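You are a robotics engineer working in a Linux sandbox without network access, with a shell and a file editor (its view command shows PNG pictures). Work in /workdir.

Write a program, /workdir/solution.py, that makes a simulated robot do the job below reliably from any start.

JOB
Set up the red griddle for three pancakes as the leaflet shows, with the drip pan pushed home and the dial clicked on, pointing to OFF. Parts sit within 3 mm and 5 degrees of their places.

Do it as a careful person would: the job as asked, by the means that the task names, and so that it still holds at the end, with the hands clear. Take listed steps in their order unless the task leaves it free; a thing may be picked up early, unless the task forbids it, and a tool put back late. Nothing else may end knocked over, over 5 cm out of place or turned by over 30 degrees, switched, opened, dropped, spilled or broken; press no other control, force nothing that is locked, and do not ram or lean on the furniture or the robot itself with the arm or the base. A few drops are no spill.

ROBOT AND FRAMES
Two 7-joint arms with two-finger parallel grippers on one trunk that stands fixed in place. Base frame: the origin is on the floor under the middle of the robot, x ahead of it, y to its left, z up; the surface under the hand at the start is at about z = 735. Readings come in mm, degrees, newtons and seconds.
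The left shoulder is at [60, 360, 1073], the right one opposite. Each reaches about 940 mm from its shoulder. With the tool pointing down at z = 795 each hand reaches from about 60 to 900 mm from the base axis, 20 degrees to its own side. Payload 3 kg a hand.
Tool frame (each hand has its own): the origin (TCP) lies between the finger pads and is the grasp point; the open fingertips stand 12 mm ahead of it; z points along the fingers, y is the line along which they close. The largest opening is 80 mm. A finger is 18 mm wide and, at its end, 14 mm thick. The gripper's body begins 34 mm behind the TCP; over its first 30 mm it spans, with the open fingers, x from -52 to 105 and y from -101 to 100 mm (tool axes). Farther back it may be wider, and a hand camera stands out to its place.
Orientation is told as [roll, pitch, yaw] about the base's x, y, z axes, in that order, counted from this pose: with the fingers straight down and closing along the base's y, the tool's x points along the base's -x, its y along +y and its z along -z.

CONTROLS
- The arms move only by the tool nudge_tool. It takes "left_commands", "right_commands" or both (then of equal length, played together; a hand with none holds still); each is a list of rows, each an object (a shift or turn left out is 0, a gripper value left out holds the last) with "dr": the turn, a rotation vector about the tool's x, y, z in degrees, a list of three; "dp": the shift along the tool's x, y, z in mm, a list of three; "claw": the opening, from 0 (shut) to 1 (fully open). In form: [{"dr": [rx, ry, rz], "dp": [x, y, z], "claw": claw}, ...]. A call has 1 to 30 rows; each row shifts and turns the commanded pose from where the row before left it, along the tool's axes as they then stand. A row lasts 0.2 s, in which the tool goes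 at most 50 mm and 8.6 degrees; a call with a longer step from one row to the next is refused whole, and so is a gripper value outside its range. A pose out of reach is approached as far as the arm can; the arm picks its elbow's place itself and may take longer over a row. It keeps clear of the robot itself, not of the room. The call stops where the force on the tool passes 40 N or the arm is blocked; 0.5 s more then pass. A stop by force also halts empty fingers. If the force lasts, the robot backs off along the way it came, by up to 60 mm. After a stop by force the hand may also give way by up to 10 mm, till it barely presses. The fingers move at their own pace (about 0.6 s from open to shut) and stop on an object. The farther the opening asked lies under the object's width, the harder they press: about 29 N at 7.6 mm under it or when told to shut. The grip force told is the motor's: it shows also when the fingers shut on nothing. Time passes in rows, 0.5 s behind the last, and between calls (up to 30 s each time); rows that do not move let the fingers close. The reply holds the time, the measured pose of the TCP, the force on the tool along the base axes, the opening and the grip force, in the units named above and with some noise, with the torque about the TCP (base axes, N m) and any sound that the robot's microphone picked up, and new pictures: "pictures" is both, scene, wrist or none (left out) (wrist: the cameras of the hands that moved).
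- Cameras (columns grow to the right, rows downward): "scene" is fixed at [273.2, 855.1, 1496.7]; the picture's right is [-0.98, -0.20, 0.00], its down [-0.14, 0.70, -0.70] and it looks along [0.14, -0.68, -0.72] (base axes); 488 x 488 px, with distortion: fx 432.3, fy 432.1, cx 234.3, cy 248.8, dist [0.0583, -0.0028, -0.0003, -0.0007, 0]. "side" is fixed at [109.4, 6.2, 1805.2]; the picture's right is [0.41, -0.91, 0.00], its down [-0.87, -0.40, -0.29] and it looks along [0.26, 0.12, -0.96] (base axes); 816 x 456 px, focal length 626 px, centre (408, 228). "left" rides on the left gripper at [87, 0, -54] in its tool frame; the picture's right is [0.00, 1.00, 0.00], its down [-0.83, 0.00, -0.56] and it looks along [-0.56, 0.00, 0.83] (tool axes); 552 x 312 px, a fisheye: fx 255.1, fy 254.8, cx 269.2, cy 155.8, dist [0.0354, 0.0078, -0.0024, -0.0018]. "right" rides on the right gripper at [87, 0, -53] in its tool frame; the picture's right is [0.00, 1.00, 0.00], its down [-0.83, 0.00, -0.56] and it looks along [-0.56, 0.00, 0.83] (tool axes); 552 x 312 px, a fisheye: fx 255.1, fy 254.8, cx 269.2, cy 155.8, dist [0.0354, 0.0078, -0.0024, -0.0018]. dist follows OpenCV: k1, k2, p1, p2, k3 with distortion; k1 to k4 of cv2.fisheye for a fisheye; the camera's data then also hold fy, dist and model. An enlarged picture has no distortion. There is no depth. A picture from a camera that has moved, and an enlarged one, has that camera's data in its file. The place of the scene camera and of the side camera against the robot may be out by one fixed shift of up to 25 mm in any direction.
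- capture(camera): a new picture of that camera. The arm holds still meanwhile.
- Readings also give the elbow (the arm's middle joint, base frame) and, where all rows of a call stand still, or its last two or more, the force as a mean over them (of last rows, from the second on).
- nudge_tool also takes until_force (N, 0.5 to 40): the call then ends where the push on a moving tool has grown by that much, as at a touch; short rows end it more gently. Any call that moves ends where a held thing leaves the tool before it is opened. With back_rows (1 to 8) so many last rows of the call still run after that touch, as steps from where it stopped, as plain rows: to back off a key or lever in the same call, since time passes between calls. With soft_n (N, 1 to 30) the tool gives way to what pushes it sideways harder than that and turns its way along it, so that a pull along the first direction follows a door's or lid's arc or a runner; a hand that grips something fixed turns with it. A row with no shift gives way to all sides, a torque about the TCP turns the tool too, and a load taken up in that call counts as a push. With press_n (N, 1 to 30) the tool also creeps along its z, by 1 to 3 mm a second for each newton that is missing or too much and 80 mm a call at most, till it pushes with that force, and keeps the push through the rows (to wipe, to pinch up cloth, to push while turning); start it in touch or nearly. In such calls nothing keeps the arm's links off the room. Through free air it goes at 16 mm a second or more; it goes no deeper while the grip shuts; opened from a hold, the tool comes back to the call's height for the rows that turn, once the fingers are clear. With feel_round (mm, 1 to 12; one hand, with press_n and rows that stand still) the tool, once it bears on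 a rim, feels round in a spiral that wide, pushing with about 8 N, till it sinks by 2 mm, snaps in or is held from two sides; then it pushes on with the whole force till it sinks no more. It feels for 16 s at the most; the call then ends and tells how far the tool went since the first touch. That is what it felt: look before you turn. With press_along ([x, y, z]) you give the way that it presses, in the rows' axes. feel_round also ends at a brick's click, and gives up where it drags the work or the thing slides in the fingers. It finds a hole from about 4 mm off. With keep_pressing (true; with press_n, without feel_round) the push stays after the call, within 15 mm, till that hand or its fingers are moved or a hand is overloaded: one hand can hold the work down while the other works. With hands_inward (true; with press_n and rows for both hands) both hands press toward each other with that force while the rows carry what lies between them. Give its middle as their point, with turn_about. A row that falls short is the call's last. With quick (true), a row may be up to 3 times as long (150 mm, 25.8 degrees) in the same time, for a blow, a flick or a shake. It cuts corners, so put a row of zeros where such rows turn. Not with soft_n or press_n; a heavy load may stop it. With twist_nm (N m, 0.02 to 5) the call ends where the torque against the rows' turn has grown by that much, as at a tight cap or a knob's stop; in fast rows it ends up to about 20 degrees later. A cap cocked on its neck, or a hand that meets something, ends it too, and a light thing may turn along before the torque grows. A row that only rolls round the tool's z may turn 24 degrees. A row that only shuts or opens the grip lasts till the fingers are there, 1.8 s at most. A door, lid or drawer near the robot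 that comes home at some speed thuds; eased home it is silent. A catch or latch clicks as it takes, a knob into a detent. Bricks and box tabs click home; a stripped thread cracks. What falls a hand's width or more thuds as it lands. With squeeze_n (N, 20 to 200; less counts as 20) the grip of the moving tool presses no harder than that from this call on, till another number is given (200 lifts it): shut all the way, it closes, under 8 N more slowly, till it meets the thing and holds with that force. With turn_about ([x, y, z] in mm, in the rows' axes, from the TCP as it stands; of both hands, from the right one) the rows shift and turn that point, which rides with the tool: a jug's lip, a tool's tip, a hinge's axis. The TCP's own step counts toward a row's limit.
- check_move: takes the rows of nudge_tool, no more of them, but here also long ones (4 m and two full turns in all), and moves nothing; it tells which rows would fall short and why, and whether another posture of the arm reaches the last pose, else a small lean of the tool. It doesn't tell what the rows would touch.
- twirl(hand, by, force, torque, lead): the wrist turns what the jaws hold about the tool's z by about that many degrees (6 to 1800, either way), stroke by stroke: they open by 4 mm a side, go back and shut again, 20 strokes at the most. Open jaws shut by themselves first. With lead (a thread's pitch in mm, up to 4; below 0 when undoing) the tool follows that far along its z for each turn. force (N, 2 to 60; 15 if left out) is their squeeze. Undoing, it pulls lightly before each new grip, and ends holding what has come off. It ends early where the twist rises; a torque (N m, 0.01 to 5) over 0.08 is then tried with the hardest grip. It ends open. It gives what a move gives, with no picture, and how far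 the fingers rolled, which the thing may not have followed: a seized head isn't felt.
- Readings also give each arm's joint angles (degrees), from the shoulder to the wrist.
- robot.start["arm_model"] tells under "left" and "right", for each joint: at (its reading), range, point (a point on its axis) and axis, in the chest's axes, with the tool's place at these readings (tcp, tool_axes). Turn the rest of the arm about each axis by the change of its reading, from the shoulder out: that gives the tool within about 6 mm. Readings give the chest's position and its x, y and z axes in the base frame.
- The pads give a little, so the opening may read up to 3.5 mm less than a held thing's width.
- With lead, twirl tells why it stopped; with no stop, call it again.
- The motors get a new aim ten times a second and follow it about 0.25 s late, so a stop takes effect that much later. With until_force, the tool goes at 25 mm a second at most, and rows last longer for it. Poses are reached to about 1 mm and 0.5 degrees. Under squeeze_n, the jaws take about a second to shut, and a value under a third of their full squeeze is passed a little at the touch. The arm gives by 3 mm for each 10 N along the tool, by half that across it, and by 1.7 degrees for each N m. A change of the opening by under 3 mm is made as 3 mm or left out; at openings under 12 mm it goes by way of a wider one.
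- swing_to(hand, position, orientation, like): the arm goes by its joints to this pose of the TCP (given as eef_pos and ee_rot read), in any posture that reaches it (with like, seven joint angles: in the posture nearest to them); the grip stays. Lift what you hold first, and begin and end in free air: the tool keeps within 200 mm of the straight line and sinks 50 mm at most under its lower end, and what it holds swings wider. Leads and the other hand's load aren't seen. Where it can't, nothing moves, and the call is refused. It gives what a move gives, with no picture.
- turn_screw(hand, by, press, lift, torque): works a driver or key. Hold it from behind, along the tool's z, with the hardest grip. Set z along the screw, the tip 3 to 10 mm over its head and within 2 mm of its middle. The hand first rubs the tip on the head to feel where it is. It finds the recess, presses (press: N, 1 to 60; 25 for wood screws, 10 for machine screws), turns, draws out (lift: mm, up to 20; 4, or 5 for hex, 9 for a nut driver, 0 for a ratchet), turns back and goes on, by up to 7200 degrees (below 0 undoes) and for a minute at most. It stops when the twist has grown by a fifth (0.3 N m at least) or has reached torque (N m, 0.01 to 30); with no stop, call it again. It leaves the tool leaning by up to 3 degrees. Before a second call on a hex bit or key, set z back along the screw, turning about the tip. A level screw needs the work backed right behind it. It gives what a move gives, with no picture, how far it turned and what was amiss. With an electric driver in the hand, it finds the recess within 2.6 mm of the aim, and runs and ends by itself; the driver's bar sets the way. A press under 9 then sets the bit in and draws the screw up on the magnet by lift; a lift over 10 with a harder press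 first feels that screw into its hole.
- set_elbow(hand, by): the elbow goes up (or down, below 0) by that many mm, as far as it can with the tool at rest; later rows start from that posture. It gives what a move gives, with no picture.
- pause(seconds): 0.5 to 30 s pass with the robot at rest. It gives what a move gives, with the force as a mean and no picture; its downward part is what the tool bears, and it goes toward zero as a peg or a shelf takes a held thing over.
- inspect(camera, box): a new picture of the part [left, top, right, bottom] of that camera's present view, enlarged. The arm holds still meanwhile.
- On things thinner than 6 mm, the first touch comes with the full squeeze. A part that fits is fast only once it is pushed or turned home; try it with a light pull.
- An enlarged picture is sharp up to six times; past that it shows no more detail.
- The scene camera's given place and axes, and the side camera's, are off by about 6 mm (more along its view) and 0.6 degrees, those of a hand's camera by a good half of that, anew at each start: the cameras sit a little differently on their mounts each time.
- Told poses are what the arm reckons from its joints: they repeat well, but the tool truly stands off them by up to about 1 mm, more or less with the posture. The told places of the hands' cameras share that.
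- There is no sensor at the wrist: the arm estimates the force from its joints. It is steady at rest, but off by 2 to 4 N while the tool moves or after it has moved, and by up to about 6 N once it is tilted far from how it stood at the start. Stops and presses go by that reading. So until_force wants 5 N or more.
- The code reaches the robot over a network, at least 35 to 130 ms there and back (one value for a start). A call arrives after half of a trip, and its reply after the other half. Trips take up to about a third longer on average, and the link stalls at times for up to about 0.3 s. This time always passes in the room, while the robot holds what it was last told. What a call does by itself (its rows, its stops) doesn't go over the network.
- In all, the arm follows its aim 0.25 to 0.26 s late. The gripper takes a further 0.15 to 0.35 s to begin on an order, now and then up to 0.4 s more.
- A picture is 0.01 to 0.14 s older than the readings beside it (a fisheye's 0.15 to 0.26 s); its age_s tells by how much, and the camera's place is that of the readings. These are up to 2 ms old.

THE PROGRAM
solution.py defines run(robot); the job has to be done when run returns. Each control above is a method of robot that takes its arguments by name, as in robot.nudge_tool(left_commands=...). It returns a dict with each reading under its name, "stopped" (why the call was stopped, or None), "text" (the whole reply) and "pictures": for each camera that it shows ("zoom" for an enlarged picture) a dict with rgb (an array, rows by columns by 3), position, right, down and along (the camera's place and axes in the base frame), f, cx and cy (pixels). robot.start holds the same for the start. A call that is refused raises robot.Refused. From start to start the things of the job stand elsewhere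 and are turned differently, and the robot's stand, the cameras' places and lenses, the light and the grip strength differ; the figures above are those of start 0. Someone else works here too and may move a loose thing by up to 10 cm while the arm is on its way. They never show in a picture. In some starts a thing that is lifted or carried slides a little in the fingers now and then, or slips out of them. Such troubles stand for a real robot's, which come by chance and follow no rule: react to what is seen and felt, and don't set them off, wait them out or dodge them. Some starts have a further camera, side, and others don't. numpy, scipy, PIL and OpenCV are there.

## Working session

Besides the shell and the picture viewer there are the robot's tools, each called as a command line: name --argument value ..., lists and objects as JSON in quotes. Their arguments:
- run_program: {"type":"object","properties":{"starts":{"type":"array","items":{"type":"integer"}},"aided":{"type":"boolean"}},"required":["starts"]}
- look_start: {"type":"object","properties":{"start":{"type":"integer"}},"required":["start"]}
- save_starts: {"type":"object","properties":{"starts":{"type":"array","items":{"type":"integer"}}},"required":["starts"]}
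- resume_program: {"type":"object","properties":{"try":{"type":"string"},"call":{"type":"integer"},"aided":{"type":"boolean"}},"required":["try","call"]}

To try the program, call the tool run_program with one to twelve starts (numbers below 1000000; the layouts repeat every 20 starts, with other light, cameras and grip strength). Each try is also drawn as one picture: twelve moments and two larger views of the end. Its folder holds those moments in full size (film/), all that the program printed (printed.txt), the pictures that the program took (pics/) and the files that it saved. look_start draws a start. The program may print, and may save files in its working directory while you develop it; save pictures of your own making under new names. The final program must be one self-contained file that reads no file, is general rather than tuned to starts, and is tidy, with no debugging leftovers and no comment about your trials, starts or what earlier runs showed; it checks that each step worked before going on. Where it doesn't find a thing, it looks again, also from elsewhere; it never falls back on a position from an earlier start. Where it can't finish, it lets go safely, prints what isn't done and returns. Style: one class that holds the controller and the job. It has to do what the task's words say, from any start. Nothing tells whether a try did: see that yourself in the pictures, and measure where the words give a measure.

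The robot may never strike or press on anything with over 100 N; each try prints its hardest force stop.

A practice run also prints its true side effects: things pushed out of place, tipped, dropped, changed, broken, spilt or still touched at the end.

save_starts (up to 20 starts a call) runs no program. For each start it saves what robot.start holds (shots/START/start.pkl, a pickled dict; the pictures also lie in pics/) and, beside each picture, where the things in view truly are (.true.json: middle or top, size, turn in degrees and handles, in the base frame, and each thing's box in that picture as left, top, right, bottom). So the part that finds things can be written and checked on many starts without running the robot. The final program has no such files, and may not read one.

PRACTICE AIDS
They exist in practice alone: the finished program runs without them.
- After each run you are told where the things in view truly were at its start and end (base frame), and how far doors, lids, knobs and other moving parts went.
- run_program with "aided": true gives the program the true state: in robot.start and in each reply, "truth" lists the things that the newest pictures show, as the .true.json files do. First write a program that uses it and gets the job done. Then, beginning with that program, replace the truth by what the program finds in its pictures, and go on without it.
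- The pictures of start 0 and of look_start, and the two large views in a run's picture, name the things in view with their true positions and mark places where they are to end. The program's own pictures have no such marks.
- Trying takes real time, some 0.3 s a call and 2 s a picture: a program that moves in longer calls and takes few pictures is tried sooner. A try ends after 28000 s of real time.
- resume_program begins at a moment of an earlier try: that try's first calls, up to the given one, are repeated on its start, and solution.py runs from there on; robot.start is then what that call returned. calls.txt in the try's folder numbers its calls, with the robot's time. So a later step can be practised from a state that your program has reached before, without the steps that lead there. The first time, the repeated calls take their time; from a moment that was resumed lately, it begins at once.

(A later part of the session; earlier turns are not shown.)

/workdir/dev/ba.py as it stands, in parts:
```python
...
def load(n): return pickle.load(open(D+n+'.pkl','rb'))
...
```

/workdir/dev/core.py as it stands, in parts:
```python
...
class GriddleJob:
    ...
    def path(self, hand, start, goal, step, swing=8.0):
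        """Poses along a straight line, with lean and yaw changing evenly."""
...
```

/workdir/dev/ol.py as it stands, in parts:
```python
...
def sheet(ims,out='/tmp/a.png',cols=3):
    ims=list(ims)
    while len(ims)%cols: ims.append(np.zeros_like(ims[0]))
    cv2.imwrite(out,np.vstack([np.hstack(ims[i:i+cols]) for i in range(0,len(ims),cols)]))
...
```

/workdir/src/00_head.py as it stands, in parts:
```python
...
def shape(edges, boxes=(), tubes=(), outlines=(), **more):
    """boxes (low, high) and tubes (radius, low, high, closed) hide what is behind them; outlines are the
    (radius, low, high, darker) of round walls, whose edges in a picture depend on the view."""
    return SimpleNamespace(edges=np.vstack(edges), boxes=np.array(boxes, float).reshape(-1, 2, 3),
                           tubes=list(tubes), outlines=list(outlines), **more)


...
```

```bash
cd /workdir; cat src/40_find.py dev/ol.py dev/t_survey.py dev/build.py
```

```text
    # ------------------------------------------------------------------ finding things

    def plan_view(self, view, low, high, z, step):
        """The picture laid on a level plane: the plane's points, their colours and which of them the view sees."""
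        points = np.stack(np.meshgrid(np.arange(low[0], high[0], step), np.arange(low[1], high[1], step), [z]), -1)[:, :, 0]
        seen = self.in_sight(view, points.reshape(-1, 3)).reshape(points.shape[:2])
        return points, self.sample(view.rgb, self.project(view, points)[0]).astype(float), seen

    def spot_griddle(self, view):
        """A first pose of the griddle, from the shape of its red top; None if that isn't in the picture."""
        points, colour, seen = self.plan_view(view, (200, -400), (950, 750), self.table + 46, 3.0)
        red = seen & (colour[..., 0] > 1.7 * colour[..., 1]) & (colour[..., 0] > 50) & (colour[..., 2] > 0.72 * colour[..., 1])
        count, labels, stats, _ = cv2.connectedComponentsWithStats(cv2.morphologyEx(red.astype(np.uint8), cv2.MORPH_CLOSE, np.ones((3, 3))))
        if count < 2 or stats[1:, cv2.CC_STAT_AREA].max() < 600:
            return None
        middle = points[labels == 1 + stats[1:, cv2.CC_STAT_AREA].argmax()].mean(0)
        poses = np.array([shift(middle[0], middle[1], self.table) @ turn(z=yaw) @ shift(x, y)
                          for yaw in range(-138, -41, 4) for x in range(-60, 61, 6) for y in range(0, 85, 6)])
        scores = self.agreement(view, SHAPES["griddle"].edges[::4], poses, 3.0).mean(1)
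        tries = [self.fit("griddle", self.search("griddle", poses[i], [view], (4, 4, 2, 0.1, 0.1, 2))[0], [view], doubt=LEVEL)
                 for i in np.argsort(-scores)[:4]]
        pose, share = max(tries, key=lambda found: found[1])
        return pose if share > 0.4 else None

    def solve_mount(self, hand, views, guess):
        """Finds how the hand's camera really sits, from views of the griddle from several sides. Returns the
        griddle's pose, or None if the views don't agree on it."""
        corners = carry(RECESS, [(x, y, 0) for x in (-130, 130) for y in (-100, 50)])
        loose, sightings = (7, 7, 6, 0.6, 0.6, 1.5), []
        self.mount_error[hand] = np.eye(4)
        for view in views:
            pose, share = max((self.fit("griddle", self.search("griddle", guess, [view], loose, count=300)[0], [view], doubt=loose)
                               for _ in range(3)), key=lambda found: found[1])
            if share > 0.6:
                sightings.append((view, carry(inverse(view.told) @ pose, corners)))
        if len(sightings) < 3:
            return None

        def unpack(x):
            return shift(*x[:3]) @ turn(*x[3:6]), shift(*x[6:9]) @ guess @ turn(z=x[9])

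        def errors(x):
            mount_error, pose = unpack(x)
            gaps = [carry(view.told @ mount_error, local) - carry(pose, corners) for view, local in sightings]
            return np.r_[np.ravel(gaps) / 0.6, x[:3] / 3, x[3:6] / 0.4]

        self.mount_error[hand], pose = unpack(least_squares(errors, np.zeros(10), loss="soft_l1").x)
        pose, share = self.fit("griddle", pose, [view for view, _ in sightings], 2.0, LEVEL, calibrate=True)
        return pose if share > 0.6 else None

import os; os.environ['OMP_NUM_THREADS']='1'; os.environ['OPENBLAS_NUM_THREADS']='1'
import sys,pickle,glob,time; sys.path.insert(0,'/workdir/dev')
import importlib,core
from core import *
np.set_printoptions(precision=2,suppress=True,linewidth=200)
def job(s=0):
    return GriddleJob(SimpleNamespace(start=pickle.load(open(f'/workdir/shots/{s%20}/start.pkl','rb'))))
def desc(p): return f"({p[0,3]:.1f},{p[1,3]:.1f},{p[2,3]:.1f}) yaw {heading(p):.1f} lean {lean(p):.1f}"
def draw(j,view,items,others=(),size=None,gamma=0.8):
    im=(255*(view.rgb[...,::-1]/255.)**gamma).astype(np.uint8).copy()
    for n,(kind,pose) in enumerate(items):
        rows=j.edges(view,kind,pose,others)
        for u in j.project(view,carry(pose,rows[:,:3]))[0]: cv2.circle(im,tuple(np.round(u*16).astype(int).tolist()),14,[(0,255,0),(255,0,255),(0,255,255),(255,255,0)][n%4],-1,cv2.LINE_AA,4)
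    im=im[::-1,::-1].copy()
    return cv2.resize(im,(size,size),interpolation=cv2.INTER_AREA) if size else im
def sheet(ims,out='/tmp/a.png',cols=3):
    ims=list(ims)
    while len(ims)%cols: ims.append(np.zeros_like(ims[0]))
    cv2.imwrite(out,np.vstack([np.hstack(ims[i:i+cols]) for i in range(0,len(ims),cols)]))
def calib(j,d,verbose=True):
    g=j.spot_griddle(d['first'])
    if verbose: print('spot',desc(g))
    for h in HANDS:
        p=j.solve_mount(h,d['cal_'+h],g); q=j.fit('griddle',p,d['cal_'+h],1,LEVEL)[1]; g=p
        if verbose: print(h,desc(p),round(q,2),j.mount_error[h][:3,3],rotvec(j.mount_error[h]))
    return p
import pickle,time
def run(robot):
    j=GriddleJob(robot); out={'mount':j.mount,'truth':robot.start.get('truth')}
    G=np.array([t for t in robot.start['truth'] if t['name']=='red griddle'][0]['centre']); G[2]=781
    seen={}
    def shot(h,pose,target=None,size=None):
        ok=j.move(h,pose,rest=2); v=j.picture(h,target,size)
        for t in j.reading.get('truth') or []: seen[(t['name'],tuple(t['centre']))]=t
        print(h,ok,j.stopped,pose[:3,3].round(),round(j.strain(h,pose),2),j.reading[h+'_joint angles']); return v
    j.park('right')
    out['first']=shot('left',j.viewpoint('left',np.array([540,180,781.]),400,0,10))
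    for h in HANDS:
        s=SIDE[h]; out['cal_'+h]=[]; out['sur_'+h]=[]
        b=j.bearing(h,shift(*G))
        for yaw,slant in ([(0,10),(70,15),(0,35),(-70,15)] if s>0 else [(0,30),(60,40),(110,30),(60,15)]):
            out['cal_'+h].append(shot(h,j.viewpoint(h,G,320,yaw,slant),G,350))
        for dx,dy in [(50,140),(-110,140),(-110,300),(50,300),(50,460),(-110,460)]:
            out['sur_'+h].append(shot(h,j.viewpoint(h,G+[dx,s*dy,0],350,0,14 if dx>0 else 4)))
        j.park(h)
    out['seen']=list(seen.values())
    pickle.dump(out,open('survey.pkl','wb'))
import glob,sys
s=''.join(open(f).read() for f in sorted(glob.glob('/workdir/src/*.py')))
open('/workdir/dev/core.py','w').write(s)
for t in sys.argv[1:]: s+='\n\n'+open(t).read()
open('/workdir/solution.py','w').write(s)
```

View /workdir/start0/pics/000_scene.png

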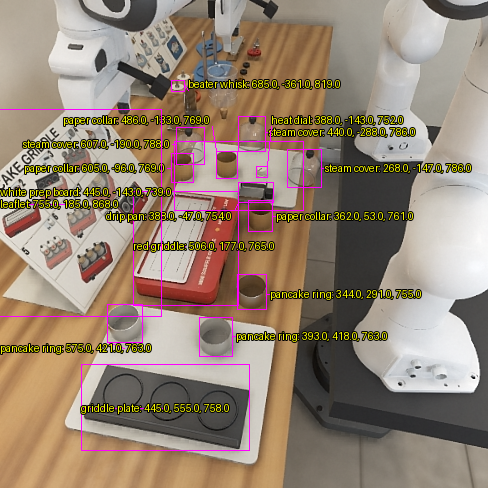

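```bash
cd /workdir; cat > /tmp/a.py <<'E'
import sys; sys.path.insert(0,'/workdir/dev')
from ol import *
d=pickle.load(open('runs/005_start0/survey.pkl','rb'))
ims=[cv2.resize(v.rgb[::-1,::-1,::-1],(440,440),interpolation=cv2.INTER_AREA) for v in d['sur_left']+d['sur_right']]
print(d['sur_left'][0].rgb.shape,d['sur_left'][0].f)
sheet(ims,'/tmp/a.png',4)
for t in d['seen']: print(t)
E
python3 /tmp/a.py; ls -la runs/003_start0 | head -40
```

```text
(552, 552, 3) 351.6
{'name': 'red griddle', 'centre': [506.0, 177.0, 765.0], 'size': [310.0, 177.0, 60.0], 'yaw': -89.0, 'tilt': 0, 'foot_top_z': [735.0, 794.0]}
{'name': 'griddle plate', 'centre': [445.0, 555.0, 758.0], 'size': [270.0, 100.0, 30.0], 'yaw': 0.0, 'tilt': 0, 'foot_top_z': [743.0, 773.0]}
{'name': 'pancake ring', 'centre': [344.0, 291.0, 755.0], 'size': [62.0, 62.0, 40.0], 'yaw': -49.0, 'tilt': 0, 'foot_top_z': [735.0, 775.0]}
{'name': 'paper collar', 'centre': [362.0, 53.0, 761.0], 'size': [57.0, 57.0, 52.0], 'yaw': -3.0, 'tilt': 0, 'foot_top_z': [735.0, 787.0]}
{'name': 'steam cover', 'centre': [268.0, -147.0, 786.0], 'size': [78.0, 78.0, 90.0], 'yaw': 104.0, 'tilt': 11, 'foot_top_z': [733.0, 839.0]}
{'name': 'pancake ring', 'centre': [393.0, 418.0, 763.0], 'size': [62.0, 62.0, 40.0], 'yaw': -115.0, 'tilt': 0, 'foot_top_z': [743.0, 783.0]}
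{'name': 'paper collar', 'centre': [486.0, -133.0, 769.0], 'size': [57.0, 57.0, 52.0], 'yaw': 116.0, 'tilt': 0, 'foot_top_z': [743.0, 795.0]}
{'name': 'steam cover', 'centre': [440.0, -288.0, 786.0], 'size': [78.0, 78.0, 90.0], 'yaw': -164.0, 'tilt': 10, 'foot_top_z': [733.0, 839.0]}
{'name': 'pancake ring', 'centre': [575.0, 421.0, 763.0], 'size': [62.0, 62.0, 40.0], 'yaw': -90.0, 'tilt': 0, 'foot_top_z': [743.0, 783.0]}
{'name': 'paper collar', 'centre': [605.0, -96.0, 769.0], 'size': [57.0, 57.0, 52.0], 'yaw': -15.0, 'tilt': 0, 'foot_top_z': [743.0, 795.0]}
{'name': 'steam cover', 'centre': [607.0, -190.0, 788.0], 'size': [78.0, 78.0, 90.0], 'yaw': 174.0, 'tilt': 0, 'foot_top_z': [743.0, 833.0]}
{'name': 'drip pan', 'centre': [388.0, -47.0, 754.0], 'size': [70.0, 92.0, 22.0], 'yaw': -90.0, 'tilt': 0, 'foot_top_z': [743.0, 765.0]}
{'name': 'heat dial', 'centre': [388.0, -143.0, 752.0], 'size': [32.0, 32.0, 18.0], 'yaw': -29.0, 'tilt': 0, 'foot_top_z': [743.0, 761.0]}
{'name': 'leaflet', 'centre': [755.0, 185.0, 868.0], 'size': [420.0, 193.0, 265.0], 'yaw': -94.0, 'tilt': 0, 'foot_top_z': [735.0, 1000.0]}
{'name': 'beater jar', 'centre': [585.0, -545.0, 791.0], 'size': [100.0, 100.0, 112.0], 'yaw': -90.0, 'tilt': 0, 'foot_top_z': [735.0, 847.0]}
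{'name': 'wooden crank knob', 'centre': [560.0, -440.0, 753.0], 'size': [25.0, 25.0, 36.0], 'yaw': -90.0, 'tilt': 0, 'foot_top_z': [735.0, 770.0]}
{'name': 'white prep board', 'centre': [445.0, 493.0, 739.0], 'size': [260.0, 330.0, 8.0], 'yaw': -90.0, 'tilt': 0, 'foot_top_z': [735.0, 743.0]}
{'name': 'pump collar', 'centre': [560.0, 764.0, 744.0], 'size': [37.0, 37.0, 18.0], 'yaw': -90.0, 'tilt': 0, 'foot_top_z': [735.0, 753.0]}
{'name': 'yellow pump head', 'centre': [659.0, 761.0, 747.0], 'size': [26.0, 58.0, 24.0], 'yaw': -78.0, 'tilt': 0, 'foot_top_z': [735.0, 759.0]}
{'name': 'white prep board', 'centre': [445.0, -143.0, 739.0], 'size': [260.0, 330.0, 8.0], 'yaw': -90.0, 'tilt': 0, 'foot_top_z': [735.0, 743.0]}
{'name': 'beater whisk', 'centre': [685.0, -361.0, 819.0], 'size': [40.0, 40.0, 140.0], 'yaw': -90.0, 'tilt': 0, 'foot_top_z': [749.0, 889.0]}
{'name': 'whisk rack', 'centre': [685.0, -395.0, 800.0], 'size': [136.0, 76.0, 130.0], 'yaw': -90.0, 'tilt': 0, 'foot_top_z': [735.0, 865.0]}
{'name': 'beater whisk', 'centre': [685.0, -429.0, 819.0], 'size': [40.0, 40.0, 140.0], 'yaw': -90.0, 'tilt': 0, 'foot_top_z': [749.0, 889.0]}
total 49584
drwxr-xr-x 4 agent agent    4096 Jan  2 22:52 .
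drwxr-xr-x 9 agent agent    4096 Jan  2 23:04 ..
-rw-r--r-- 1 agent agent  916953 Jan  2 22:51 C0.pkl
-rw-r--r-- 1 agent agent  427546 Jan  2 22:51 C0.png
-rw-r--r-- 1 agent agent  916953 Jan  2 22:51 C1.pkl
-rw-r--r-- 1 agent agent  432716 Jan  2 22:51 C1.png
-rw-r--r-- 1 agent agent  916958 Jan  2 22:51 D0.pkl
-rw-r--r-- 1 agent agent  422074 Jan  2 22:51 D0.png
-rw-r--r-- 1 agent agent  916958 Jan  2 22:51 D1.pkl
-rw-r--r-- 1 agent agent  420973 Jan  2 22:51 D1.png
-rw-r--r-- 1 agent agent  916958 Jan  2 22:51 D2.pkl
-rw-r--r-- 1 agent agent  422518 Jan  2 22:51 D2.png
-rw-r--r-- 1 agent agent  916948 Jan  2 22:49 G0.pkl
-rw-r--r-- 1 agent agent  351499 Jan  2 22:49 G0.png
-rw-r--r-- 1 agent agent  916948 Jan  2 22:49 G1.pkl
-rw-r--r-- 1 agent agent  398509 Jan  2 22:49 G1.png
-rw-r--r-- 1 agent agent  916948 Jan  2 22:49 G2.pkl
-rw-r--r-- 1 agent agent  395614 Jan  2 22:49 G2.png
-rw-r--r-- 1 agent agent  916948 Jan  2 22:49 G3.pkl
-rw-r--r-- 1 agent agent  399177 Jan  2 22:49 G3.png
-rw-r--r-- 1 agent agent  916948 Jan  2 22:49 G4.pkl
-rw-r--r-- 1 agent agent  354678 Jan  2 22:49 G4.png
-rw-r--r-- 1 agent agent  916948 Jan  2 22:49 G5.pkl
-rw-r--r-- 1 agent agent  394419 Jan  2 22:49 G5.png
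-rw-r--r-- 1 agent agent  916948 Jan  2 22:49 G6.pkl
-rw-r--r-- 1 agent agent  400631 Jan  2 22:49 G6.png
-rw-r--r-- 1 agent agent  916948 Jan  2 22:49 G7.pkl
-rw-r--r-- 1 agent agent  334453 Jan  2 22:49 G7.png
-rw-r--r-- 1 agent agent  916947 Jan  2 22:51 K0.pkl
-rw-r--r-- 1 agent agent  438467 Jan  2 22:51 K0.png
-rw-r--r-- 1 agent agent  916947 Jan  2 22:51 K1.pkl
-rw-r--r-- 1 agent agent  438269 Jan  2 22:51 K1.png
-rw-r--r-- 1 agent agent  916946 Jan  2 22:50 P0.pkl
-rw-r--r-- 1 agent agent  324561 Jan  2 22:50 P0.png
-rw-r--r-- 1 agent agent  916952 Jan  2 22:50 P1.pkl
-rw-r--r-- 1 agent agent  326902 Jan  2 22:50 P1.png
-rw-r--r-- 1 agent agent  916952 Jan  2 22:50 P2.pkl
-rw-r--r-- 1 agent agent  336073 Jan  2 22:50 P2.png
-rw-r--r-- 1 agent agent  916952 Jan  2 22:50 P3.pkl
```

View /tmp/a.png

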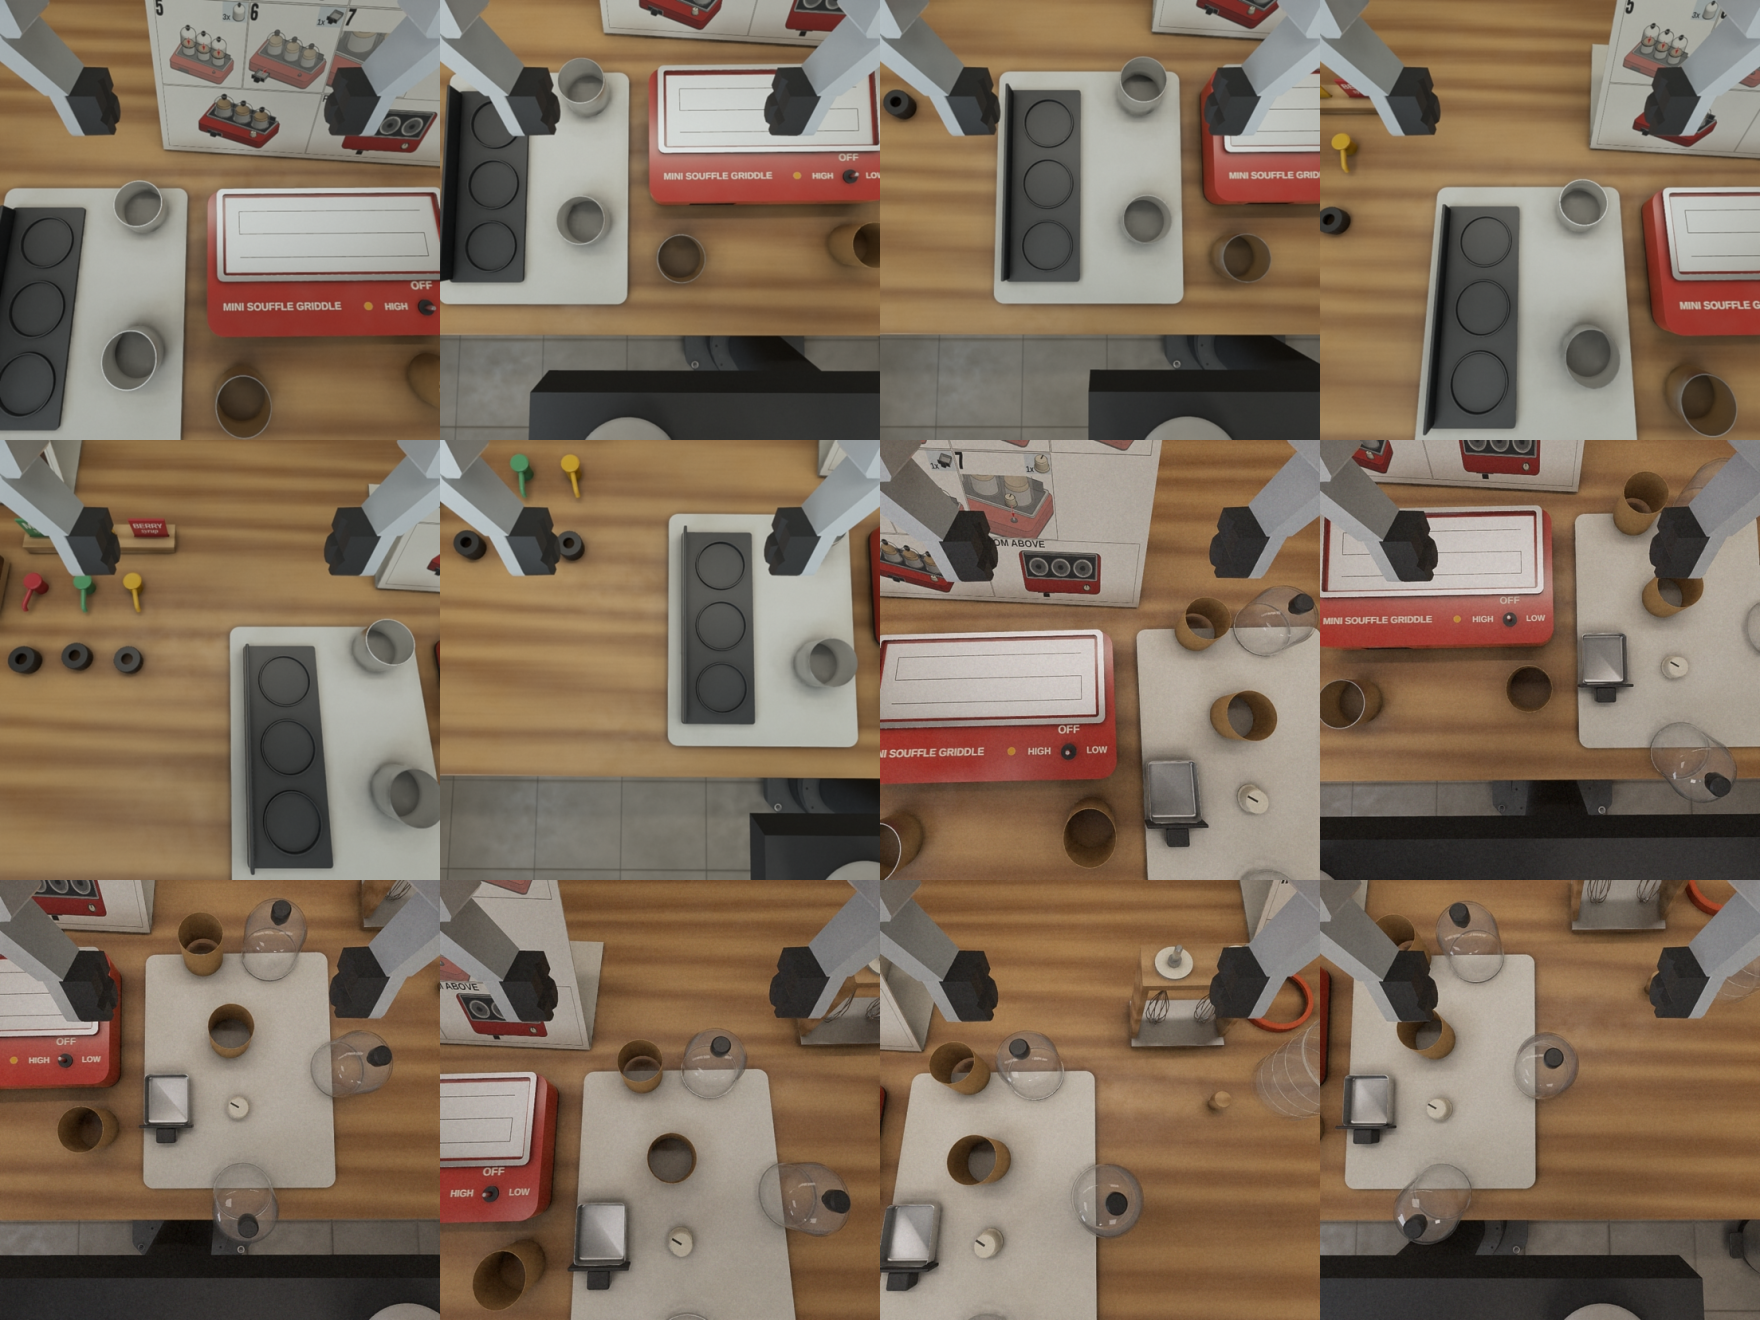

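```bash
cd /workdir; ls runs/003_start0/*.pkl | xargs -n1 basename | tr '\n' ' '; cat > /tmp/a.py <<'E'
import sys; sys.path.insert(0,'/workdir/dev')
from ol import *
names=[f for f in sorted(glob.glob('runs/003_start0/*.png')) if f.split('/')[-1][0] in 'CDKNR' ]
print(names)
ims=[]
for n in names:
    im=cv2.imread(n)
    if im.shape[:2]!=(552,552): continue
    im=cv2.resize(im,(440,440),interpolation=cv2.INTER_AREA); cv2.putText(im,n.split('/')[-1],(5,20),0,0.6,(0,255,0),2); ims.append(im)
sheet(ims,'/tmp/a.png',4)
E
python3 /tmp/a.py; cat dev/base.py | head -70
```

```text
C0.pkl C1.pkl D0.pkl D1.pkl D2.pkl G0.pkl G1.pkl G2.pkl G3.pkl G4.pkl G5.pkl G6.pkl G7.pkl K0.pkl K1.pkl P0.pkl P1.pkl P2.pkl P3.pkl Pd0.pkl Pd1.pkl Pd2.pkl R0.pkl R1.pkl S0.pkl S1.pkl S2.pkl S3.pkl S4.pkl corner0.pkl corner1.pkl corner2.pkl pan0.pkl pan1.pkl pan2.pkl pan3.pkl slot0.pkl slot1.pkl slot2.pkl ['runs/003_start0/C0.png', 'runs/003_start0/C1.png', 'runs/003_start0/D0.png', 'runs/003_start0/D1.png', 'runs/003_start0/D2.png', 'runs/003_start0/K0.png', 'runs/003_start0/K1.png', 'runs/003_start0/R0.png', 'runs/003_start0/R1.png']
import numpy as np, cv2, pickle
from scipy.spatial.transform import Rotation as Rot
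R0=np.diag([-1.,1.,-1.])
def ori(roll=0,pitch=0,yaw=0): return Rot.from_euler('xyz',[roll,pitch,yaw],degrees=True).as_matrix()@R0
class B:
    def __init__(s,robot):
        s.r=robot; s.last=robot.start; s.n=0
    def pose(s,h): return np.array(s.last[h+'_eef_pos'],float), ori(*s.last[h+'_ee_rot'])
    def rows(s,h,p,R,step=45,rstep=8):
        p0,Rr=s.pose(h); rv=Rot.from_matrix(Rr.T@R).as_rotvec(degrees=True)
        n=max(1,int(np.ceil(max(np.linalg.norm(p-p0)/step,np.linalg.norm(rv)/rstep))))
        out=[]
        for i in range(n):
            Ri=Rr@Rot.from_rotvec(rv*i/n,degrees=True).as_matrix()
            out.append({'dp':list(map(float,Ri.T@(p-p0)/n)),'dr':list(map(float,rv/n))})
        return out
    def go(s,h,p,R,claw=None,step=45,**k):
        p=np.array(p,float)
        rows=s.rows(h,p,R,step)
        if claw is not None: rows[0]['claw']=claw
        for i in range(0,len(rows),30):
            s.last=s.r.nudge_tool(**{h+'_commands':rows[i:i+30]},**k)
        q,Q=s.pose(h)
        print(h,'go',p,'err',np.round(q-p,1),np.round(Rot.from_matrix(Q@R.T).as_rotvec(degrees=True),1),s.last['stopped'],s.last[h+'_contact_force'],s.last[h+'_joint angles'])
    def save(s,name,pic):
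        cv2.imwrite(name+'.png',pic['rgb'][...,::-1]); pickle.dump(pic,open(name+'.pkl','wb'))
    def cap(s,c,name):
        o=s.r.capture(camera=c); s.save(name,o['pictures'][c]); return o['pictures'][c]
    def zoom(s,c,box,name):
        o=s.r.inspect(camera=c,box=[int(b) for b in box]); p=o['pictures']['zoom']; s.save(name,p); print(name,p['rgb'].shape,{k:v for k,v in p.items() if k!='rgb'}); return p
CAMP=np.array([87.,0,-54]); 
def proj(pic,P):
    P=np.atleast_2d(P).astype(float); M=np.array([pic['right'],pic['down'],pic['along']]); q=(P-pic['position'])@M.T
    fy=pic.get('fy',pic['f'])
    if pic.get('model')=='fisheye':
        r=np.hypot(q[:,0],q[:,1])+1e-9; th=np.arctan2(r,q[:,2]); k=pic['dist']; d=th*(1+k[0]*th**2+k[1]*th**4+k[2]*th**6+k[3]*th**8)
        x,y=q[:,0]/r*d,q[:,1]/r*d
    else:
        x,y=q[:,0]/q[:,2],q[:,1]/q[:,2]
        if pic.get('model')=='radial':
            k=pic['dist']; r2=x*x+y*y; g=1+k[0]*r2+k[1]*r2*r2+k[4]*r2**3
            x,y=x*g+2*k[2]*x*y+k[3]*(r2+2*x*x),y*g+k[2]*(r2+2*y*y)+2*k[3]*x*y
    return np.c_[pic['f']*x+pic['cx'],fy*y+pic['cy']]
def _campic(s,h):
    p0,R_0=np.array(s.r.start[h+'_eef_pos']),ori(*s.r.start[h+'_ee_rot']); c=s.r.start['pictures'][h]
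    p,R=s.pose(h); T=R@R_0.T
    return dict(c,position=p+T@(c['position']-p0),right=T@c['right'],down=T@c['down'],along=T@c['along'])
B.campic=_campic
def _still(s,h,n=2):
    s.last=s.r.nudge_tool(**{h+'_commands':[{}]*n})
B.still=_still
def _shot(s,h,target,size,name):
    c=s.campic(h); u=proj(c,target)[0]; r=max(30,size/2/np.linalg.norm(np.array(target)-c['position'])*255)
    r=min(r,155); u=np.clip(u,[r,r],[551-r,311-r])
    o=s.r.inspect(camera=h,box=[int(u[0]-r),int(u[1]-r),int(u[0]+r),int(u[1]+r)]); p=o['pictures']['zoom']
    p['tool']=s.pose(h); p['hand']=h; p['joints']=s.last[h+'_joint angles']; p['truth']=o.get('truth'); s.save(name,p)
B.shot=_shot
def _look(s,h,target,dist,yaw,pitch,off=0,roll=0):
    "target at `off` degrees from the optical axis toward the tool's z"
    R=ori(roll,pitch,yaw); a=np.radians(34.2-off); d=R@np.array([-np.sin(a),0,np.cos(a)])
    p=np.array(target,float)-d*dist-R@CAMP
    s.go(h,p,R); s.still(h)
B.look=_look
```

View /tmp/a.png

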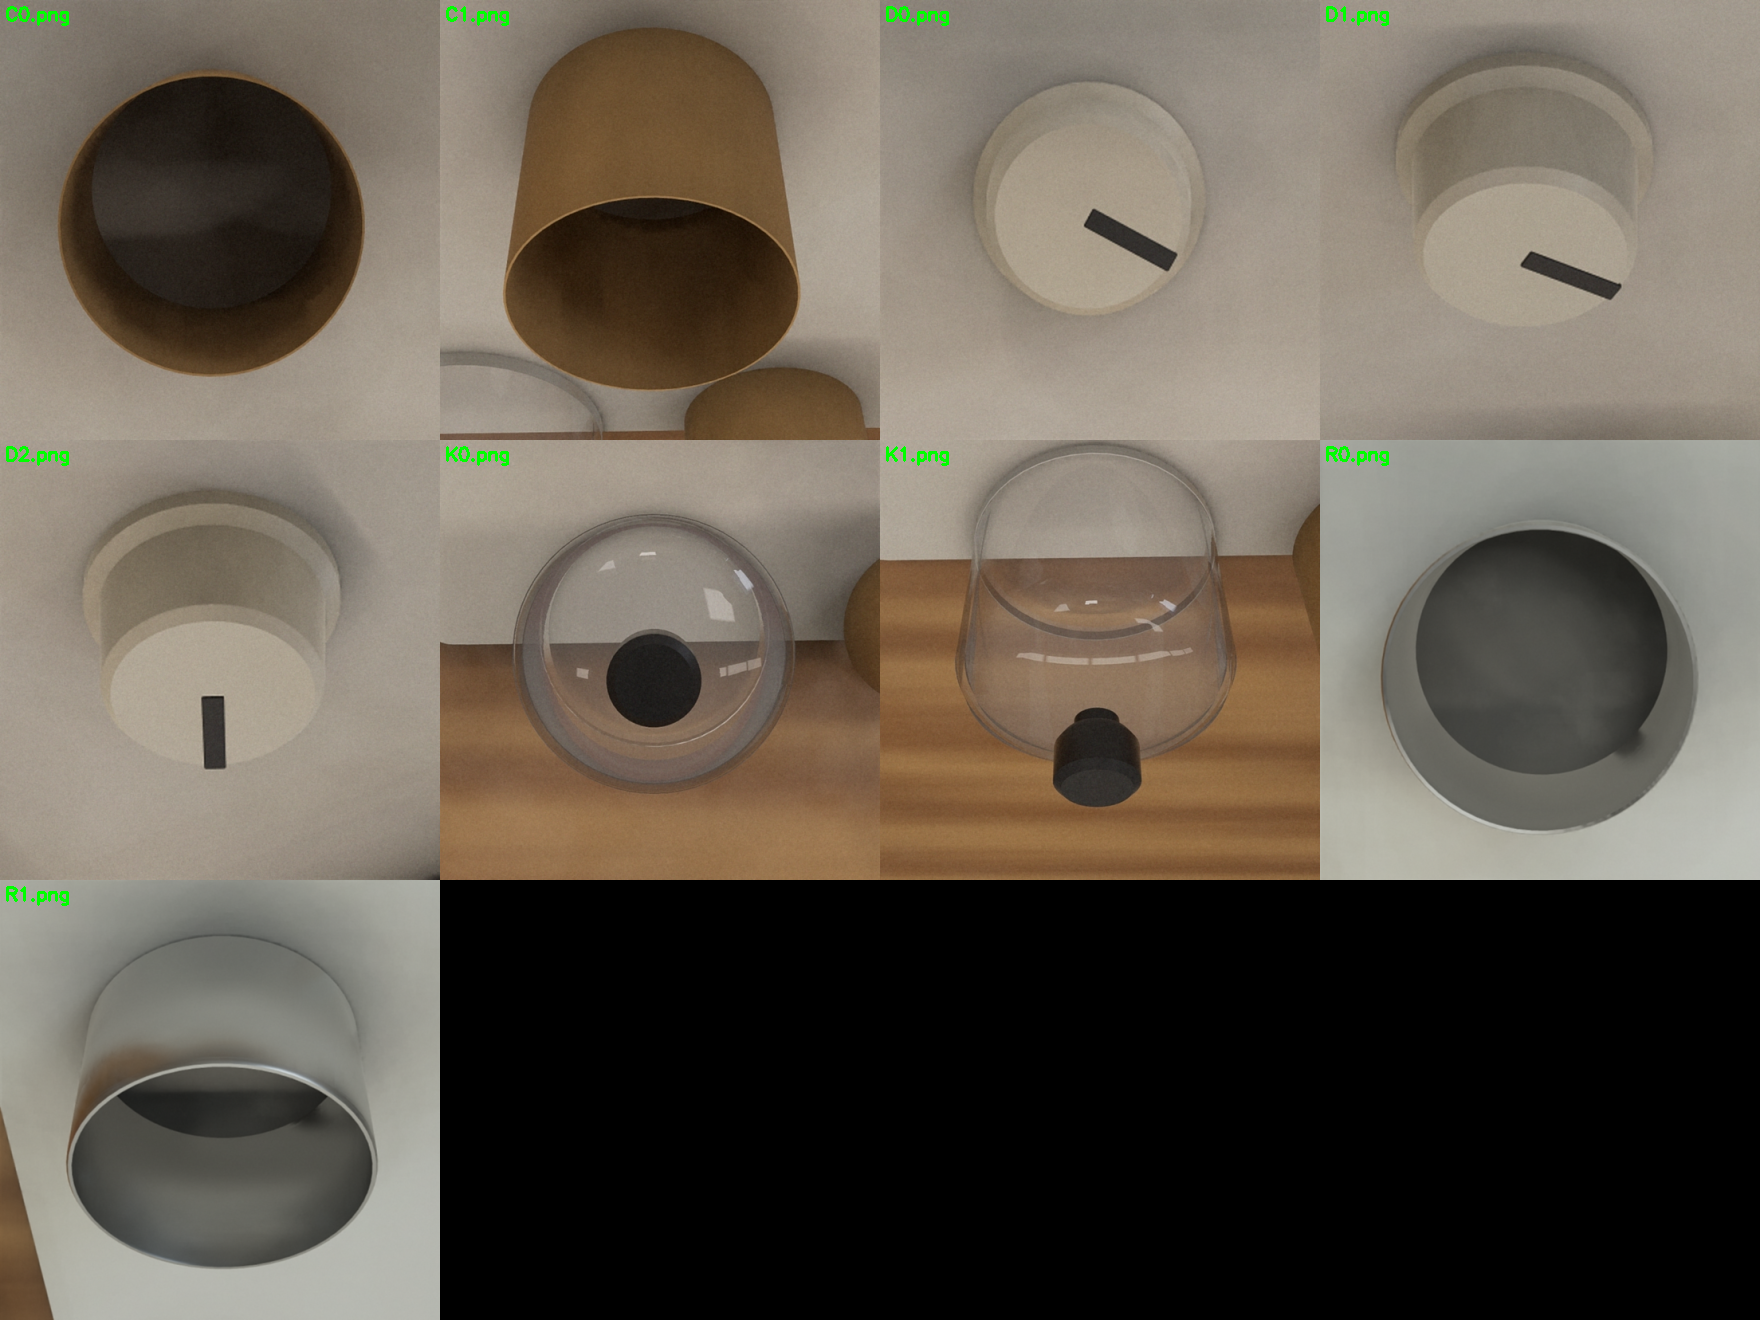

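```bash
cd /workdir; cat > /tmp/a.py <<'E'
import sys; sys.path.insert(0,'/workdir/dev')
from ol import *
names=['pan0','pan1','pan2','pan3','P0','P1','Pd0','Pd1','Pd2','slot0','slot1','S1']
ims=[]
for n in names:
    im=cv2.imread(f'runs/003_start0/{n}.png')[::-1,::-1]
    im=(255*(im/255.)**0.7).astype(np.uint8)
    im=cv2.resize(im,(440,440),interpolation=cv2.INTER_AREA); cv2.putText(im,n.split('/')[-1],(5,20),0,0.6,(0,255,0),2); ims.append(im)
sheet(ims,'/tmp/a.png',4)
E
python3 /tmp/a.py; cat dev/meas.py | head -60
```

```text
from ba import *
from scipy.ndimage import map_coordinates,gaussian_filter
XL=np.load('/tmp/xl.npy')
def frame(c,yaw):
    return np.array(c,float),Rot.from_euler('z',yaw,degrees=True).as_matrix()
def rect(p,F,o,u,v,nu,nv,s):
    "rectify the plane o+u*i*s+v*j*s (object frame)"
    I,J=np.meshgrid(np.arange(nu),np.arange(nv)); P=np.array(o)+I[...,None]*s*np.array(u)+J[...,None]*s*np.array(v)
    uv=proj(p,P.reshape(-1,3)@F[1].T+F[0]).reshape(nv,nu,2).astype(np.float32)
    return cv2.remap(p['rgb'],uv[...,0],uv[...,1],cv2.INTER_CUBIC)
def line(a,b,n=20): 
    t=np.linspace(0.04,0.96,n)[:,None]; return np.array(a,float)*(1-t)+np.array(b,float)*t
def arc(c,r,a0=0,a1=360,n=48):
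    t=np.radians(np.linspace(a0,a1,n)); return np.array(c,float)+r*np.c_[np.cos(t),np.sin(t),0*t]
def fit(pics,model,par,fixed,out,widths=(8,5,3,2),prior=(0.4,0.05),flip=True):
    """model(par,name,campos)-> list of (polyline in base frame, kind)"""
    keys=[k for k in par if k not in fixed]; names=list(pics); x=np.r_[[par[k] for k in keys],np.zeros(6*len(names))]
    G={n:gaussian_filter(pics[n]['rgb'].astype(float)**0.5,(0.8,0.8,0)) for n in names}
    def curves(x):
        q=dict(par,**dict(zip(keys,x))); o=[]
        for i,n in enumerate(names):
            p=corr(pics[n],x[len(keys)+6*i:][:6]); o+=[(n,proj(p,c),k) for c,k in model(q,n,p['position'])]
        return o
    for w in widths:
        T=[];N=[];W=[]
        for n,uv,kind in curves(x):
            t=np.gradient(uv,axis=0); t/=np.linalg.norm(t,axis=1)[:,None]+1e-9; nr=np.c_[-t[:,1],t[:,0]]
            s=np.arange(-w-1,w+1.01,0.25); pr=0
            for d in(-2,-1,0,1,2):
                q=uv[:,None]+d*t[:,None]+s[None,:,None]*nr[:,None]
                pr=pr+np.stack([map_coordinates(G[n][...,c],[q[...,1],q[...,0]],order=1) for c in range(3)],-1)/5
            if kind=='e': r=np.linalg.norm(np.gradient(pr,axis=1),axis=2)*4
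            elif kind=='d': r=pr.sum(2); r=r.max(1,keepdims=True)-r
            elif kind=='b': r=pr.sum(2); r=r-r.min(1,keepdims=True)
            elif kind in'+-': r=np.gradient(pr.sum(2),axis=1)*(2 if kind=='+' else -2)
            r=r[:,4:-4]; j=r.argmax(1); ok=(j>0)&(j<r.shape[1]-1)&(uv>5).all(1)&(uv<546).all(1)&(r.max(1)>0.08)
            T.append(uv+nr*s[4:-4][j][:,None]); N.append(nr); W.append(ok)
        T,N,W=map(np.concatenate,(T,N,W))
        x0=np.array([par[k] for k in keys])
        def res(x):
            uv=np.concatenate([c[1] for c in curves(x)]); e=x[len(keys):].reshape(-1,6)
            return np.r_[(((uv-T)*N).sum(1)*W)/0.5,3*(e[:,:3]/prior[0]).ravel(),3*(e[:,3:]/prior[1]).ravel(),(x[:len(keys)]-x0)/5]
        x=least_squares(res,x,loss='cauchy',max_nfev=15).x
    r=res(x)[:len(W)][W]*0.5; print('median px',np.median(abs(r)).round(2),'n',W.sum())
    q=dict(par,**dict(zip(keys,x))); print({k:round(float(v),2) for k,v in q.items()})
    fs=[]
    for n in names:
        im=pics[n]['rgb'][...,::-1].copy()
        im=(255*(im/255.)**0.7).astype(np.uint8)
        for m,uv,k in curves(x):
            if m==n:
                for u in uv:
                    if abs(u).max()<2000: cv2.circle(im,tuple(np.round(u*16).astype(int)),14,(0,255,0),-1,cv2.LINE_AA,4)
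        cv2.imwrite(f'/tmp/o_{n}.png',im); fs.append(f'/tmp/o_{n}.png')
    from mont import mont
    mont(fs,out,3,552,flip); return q
```

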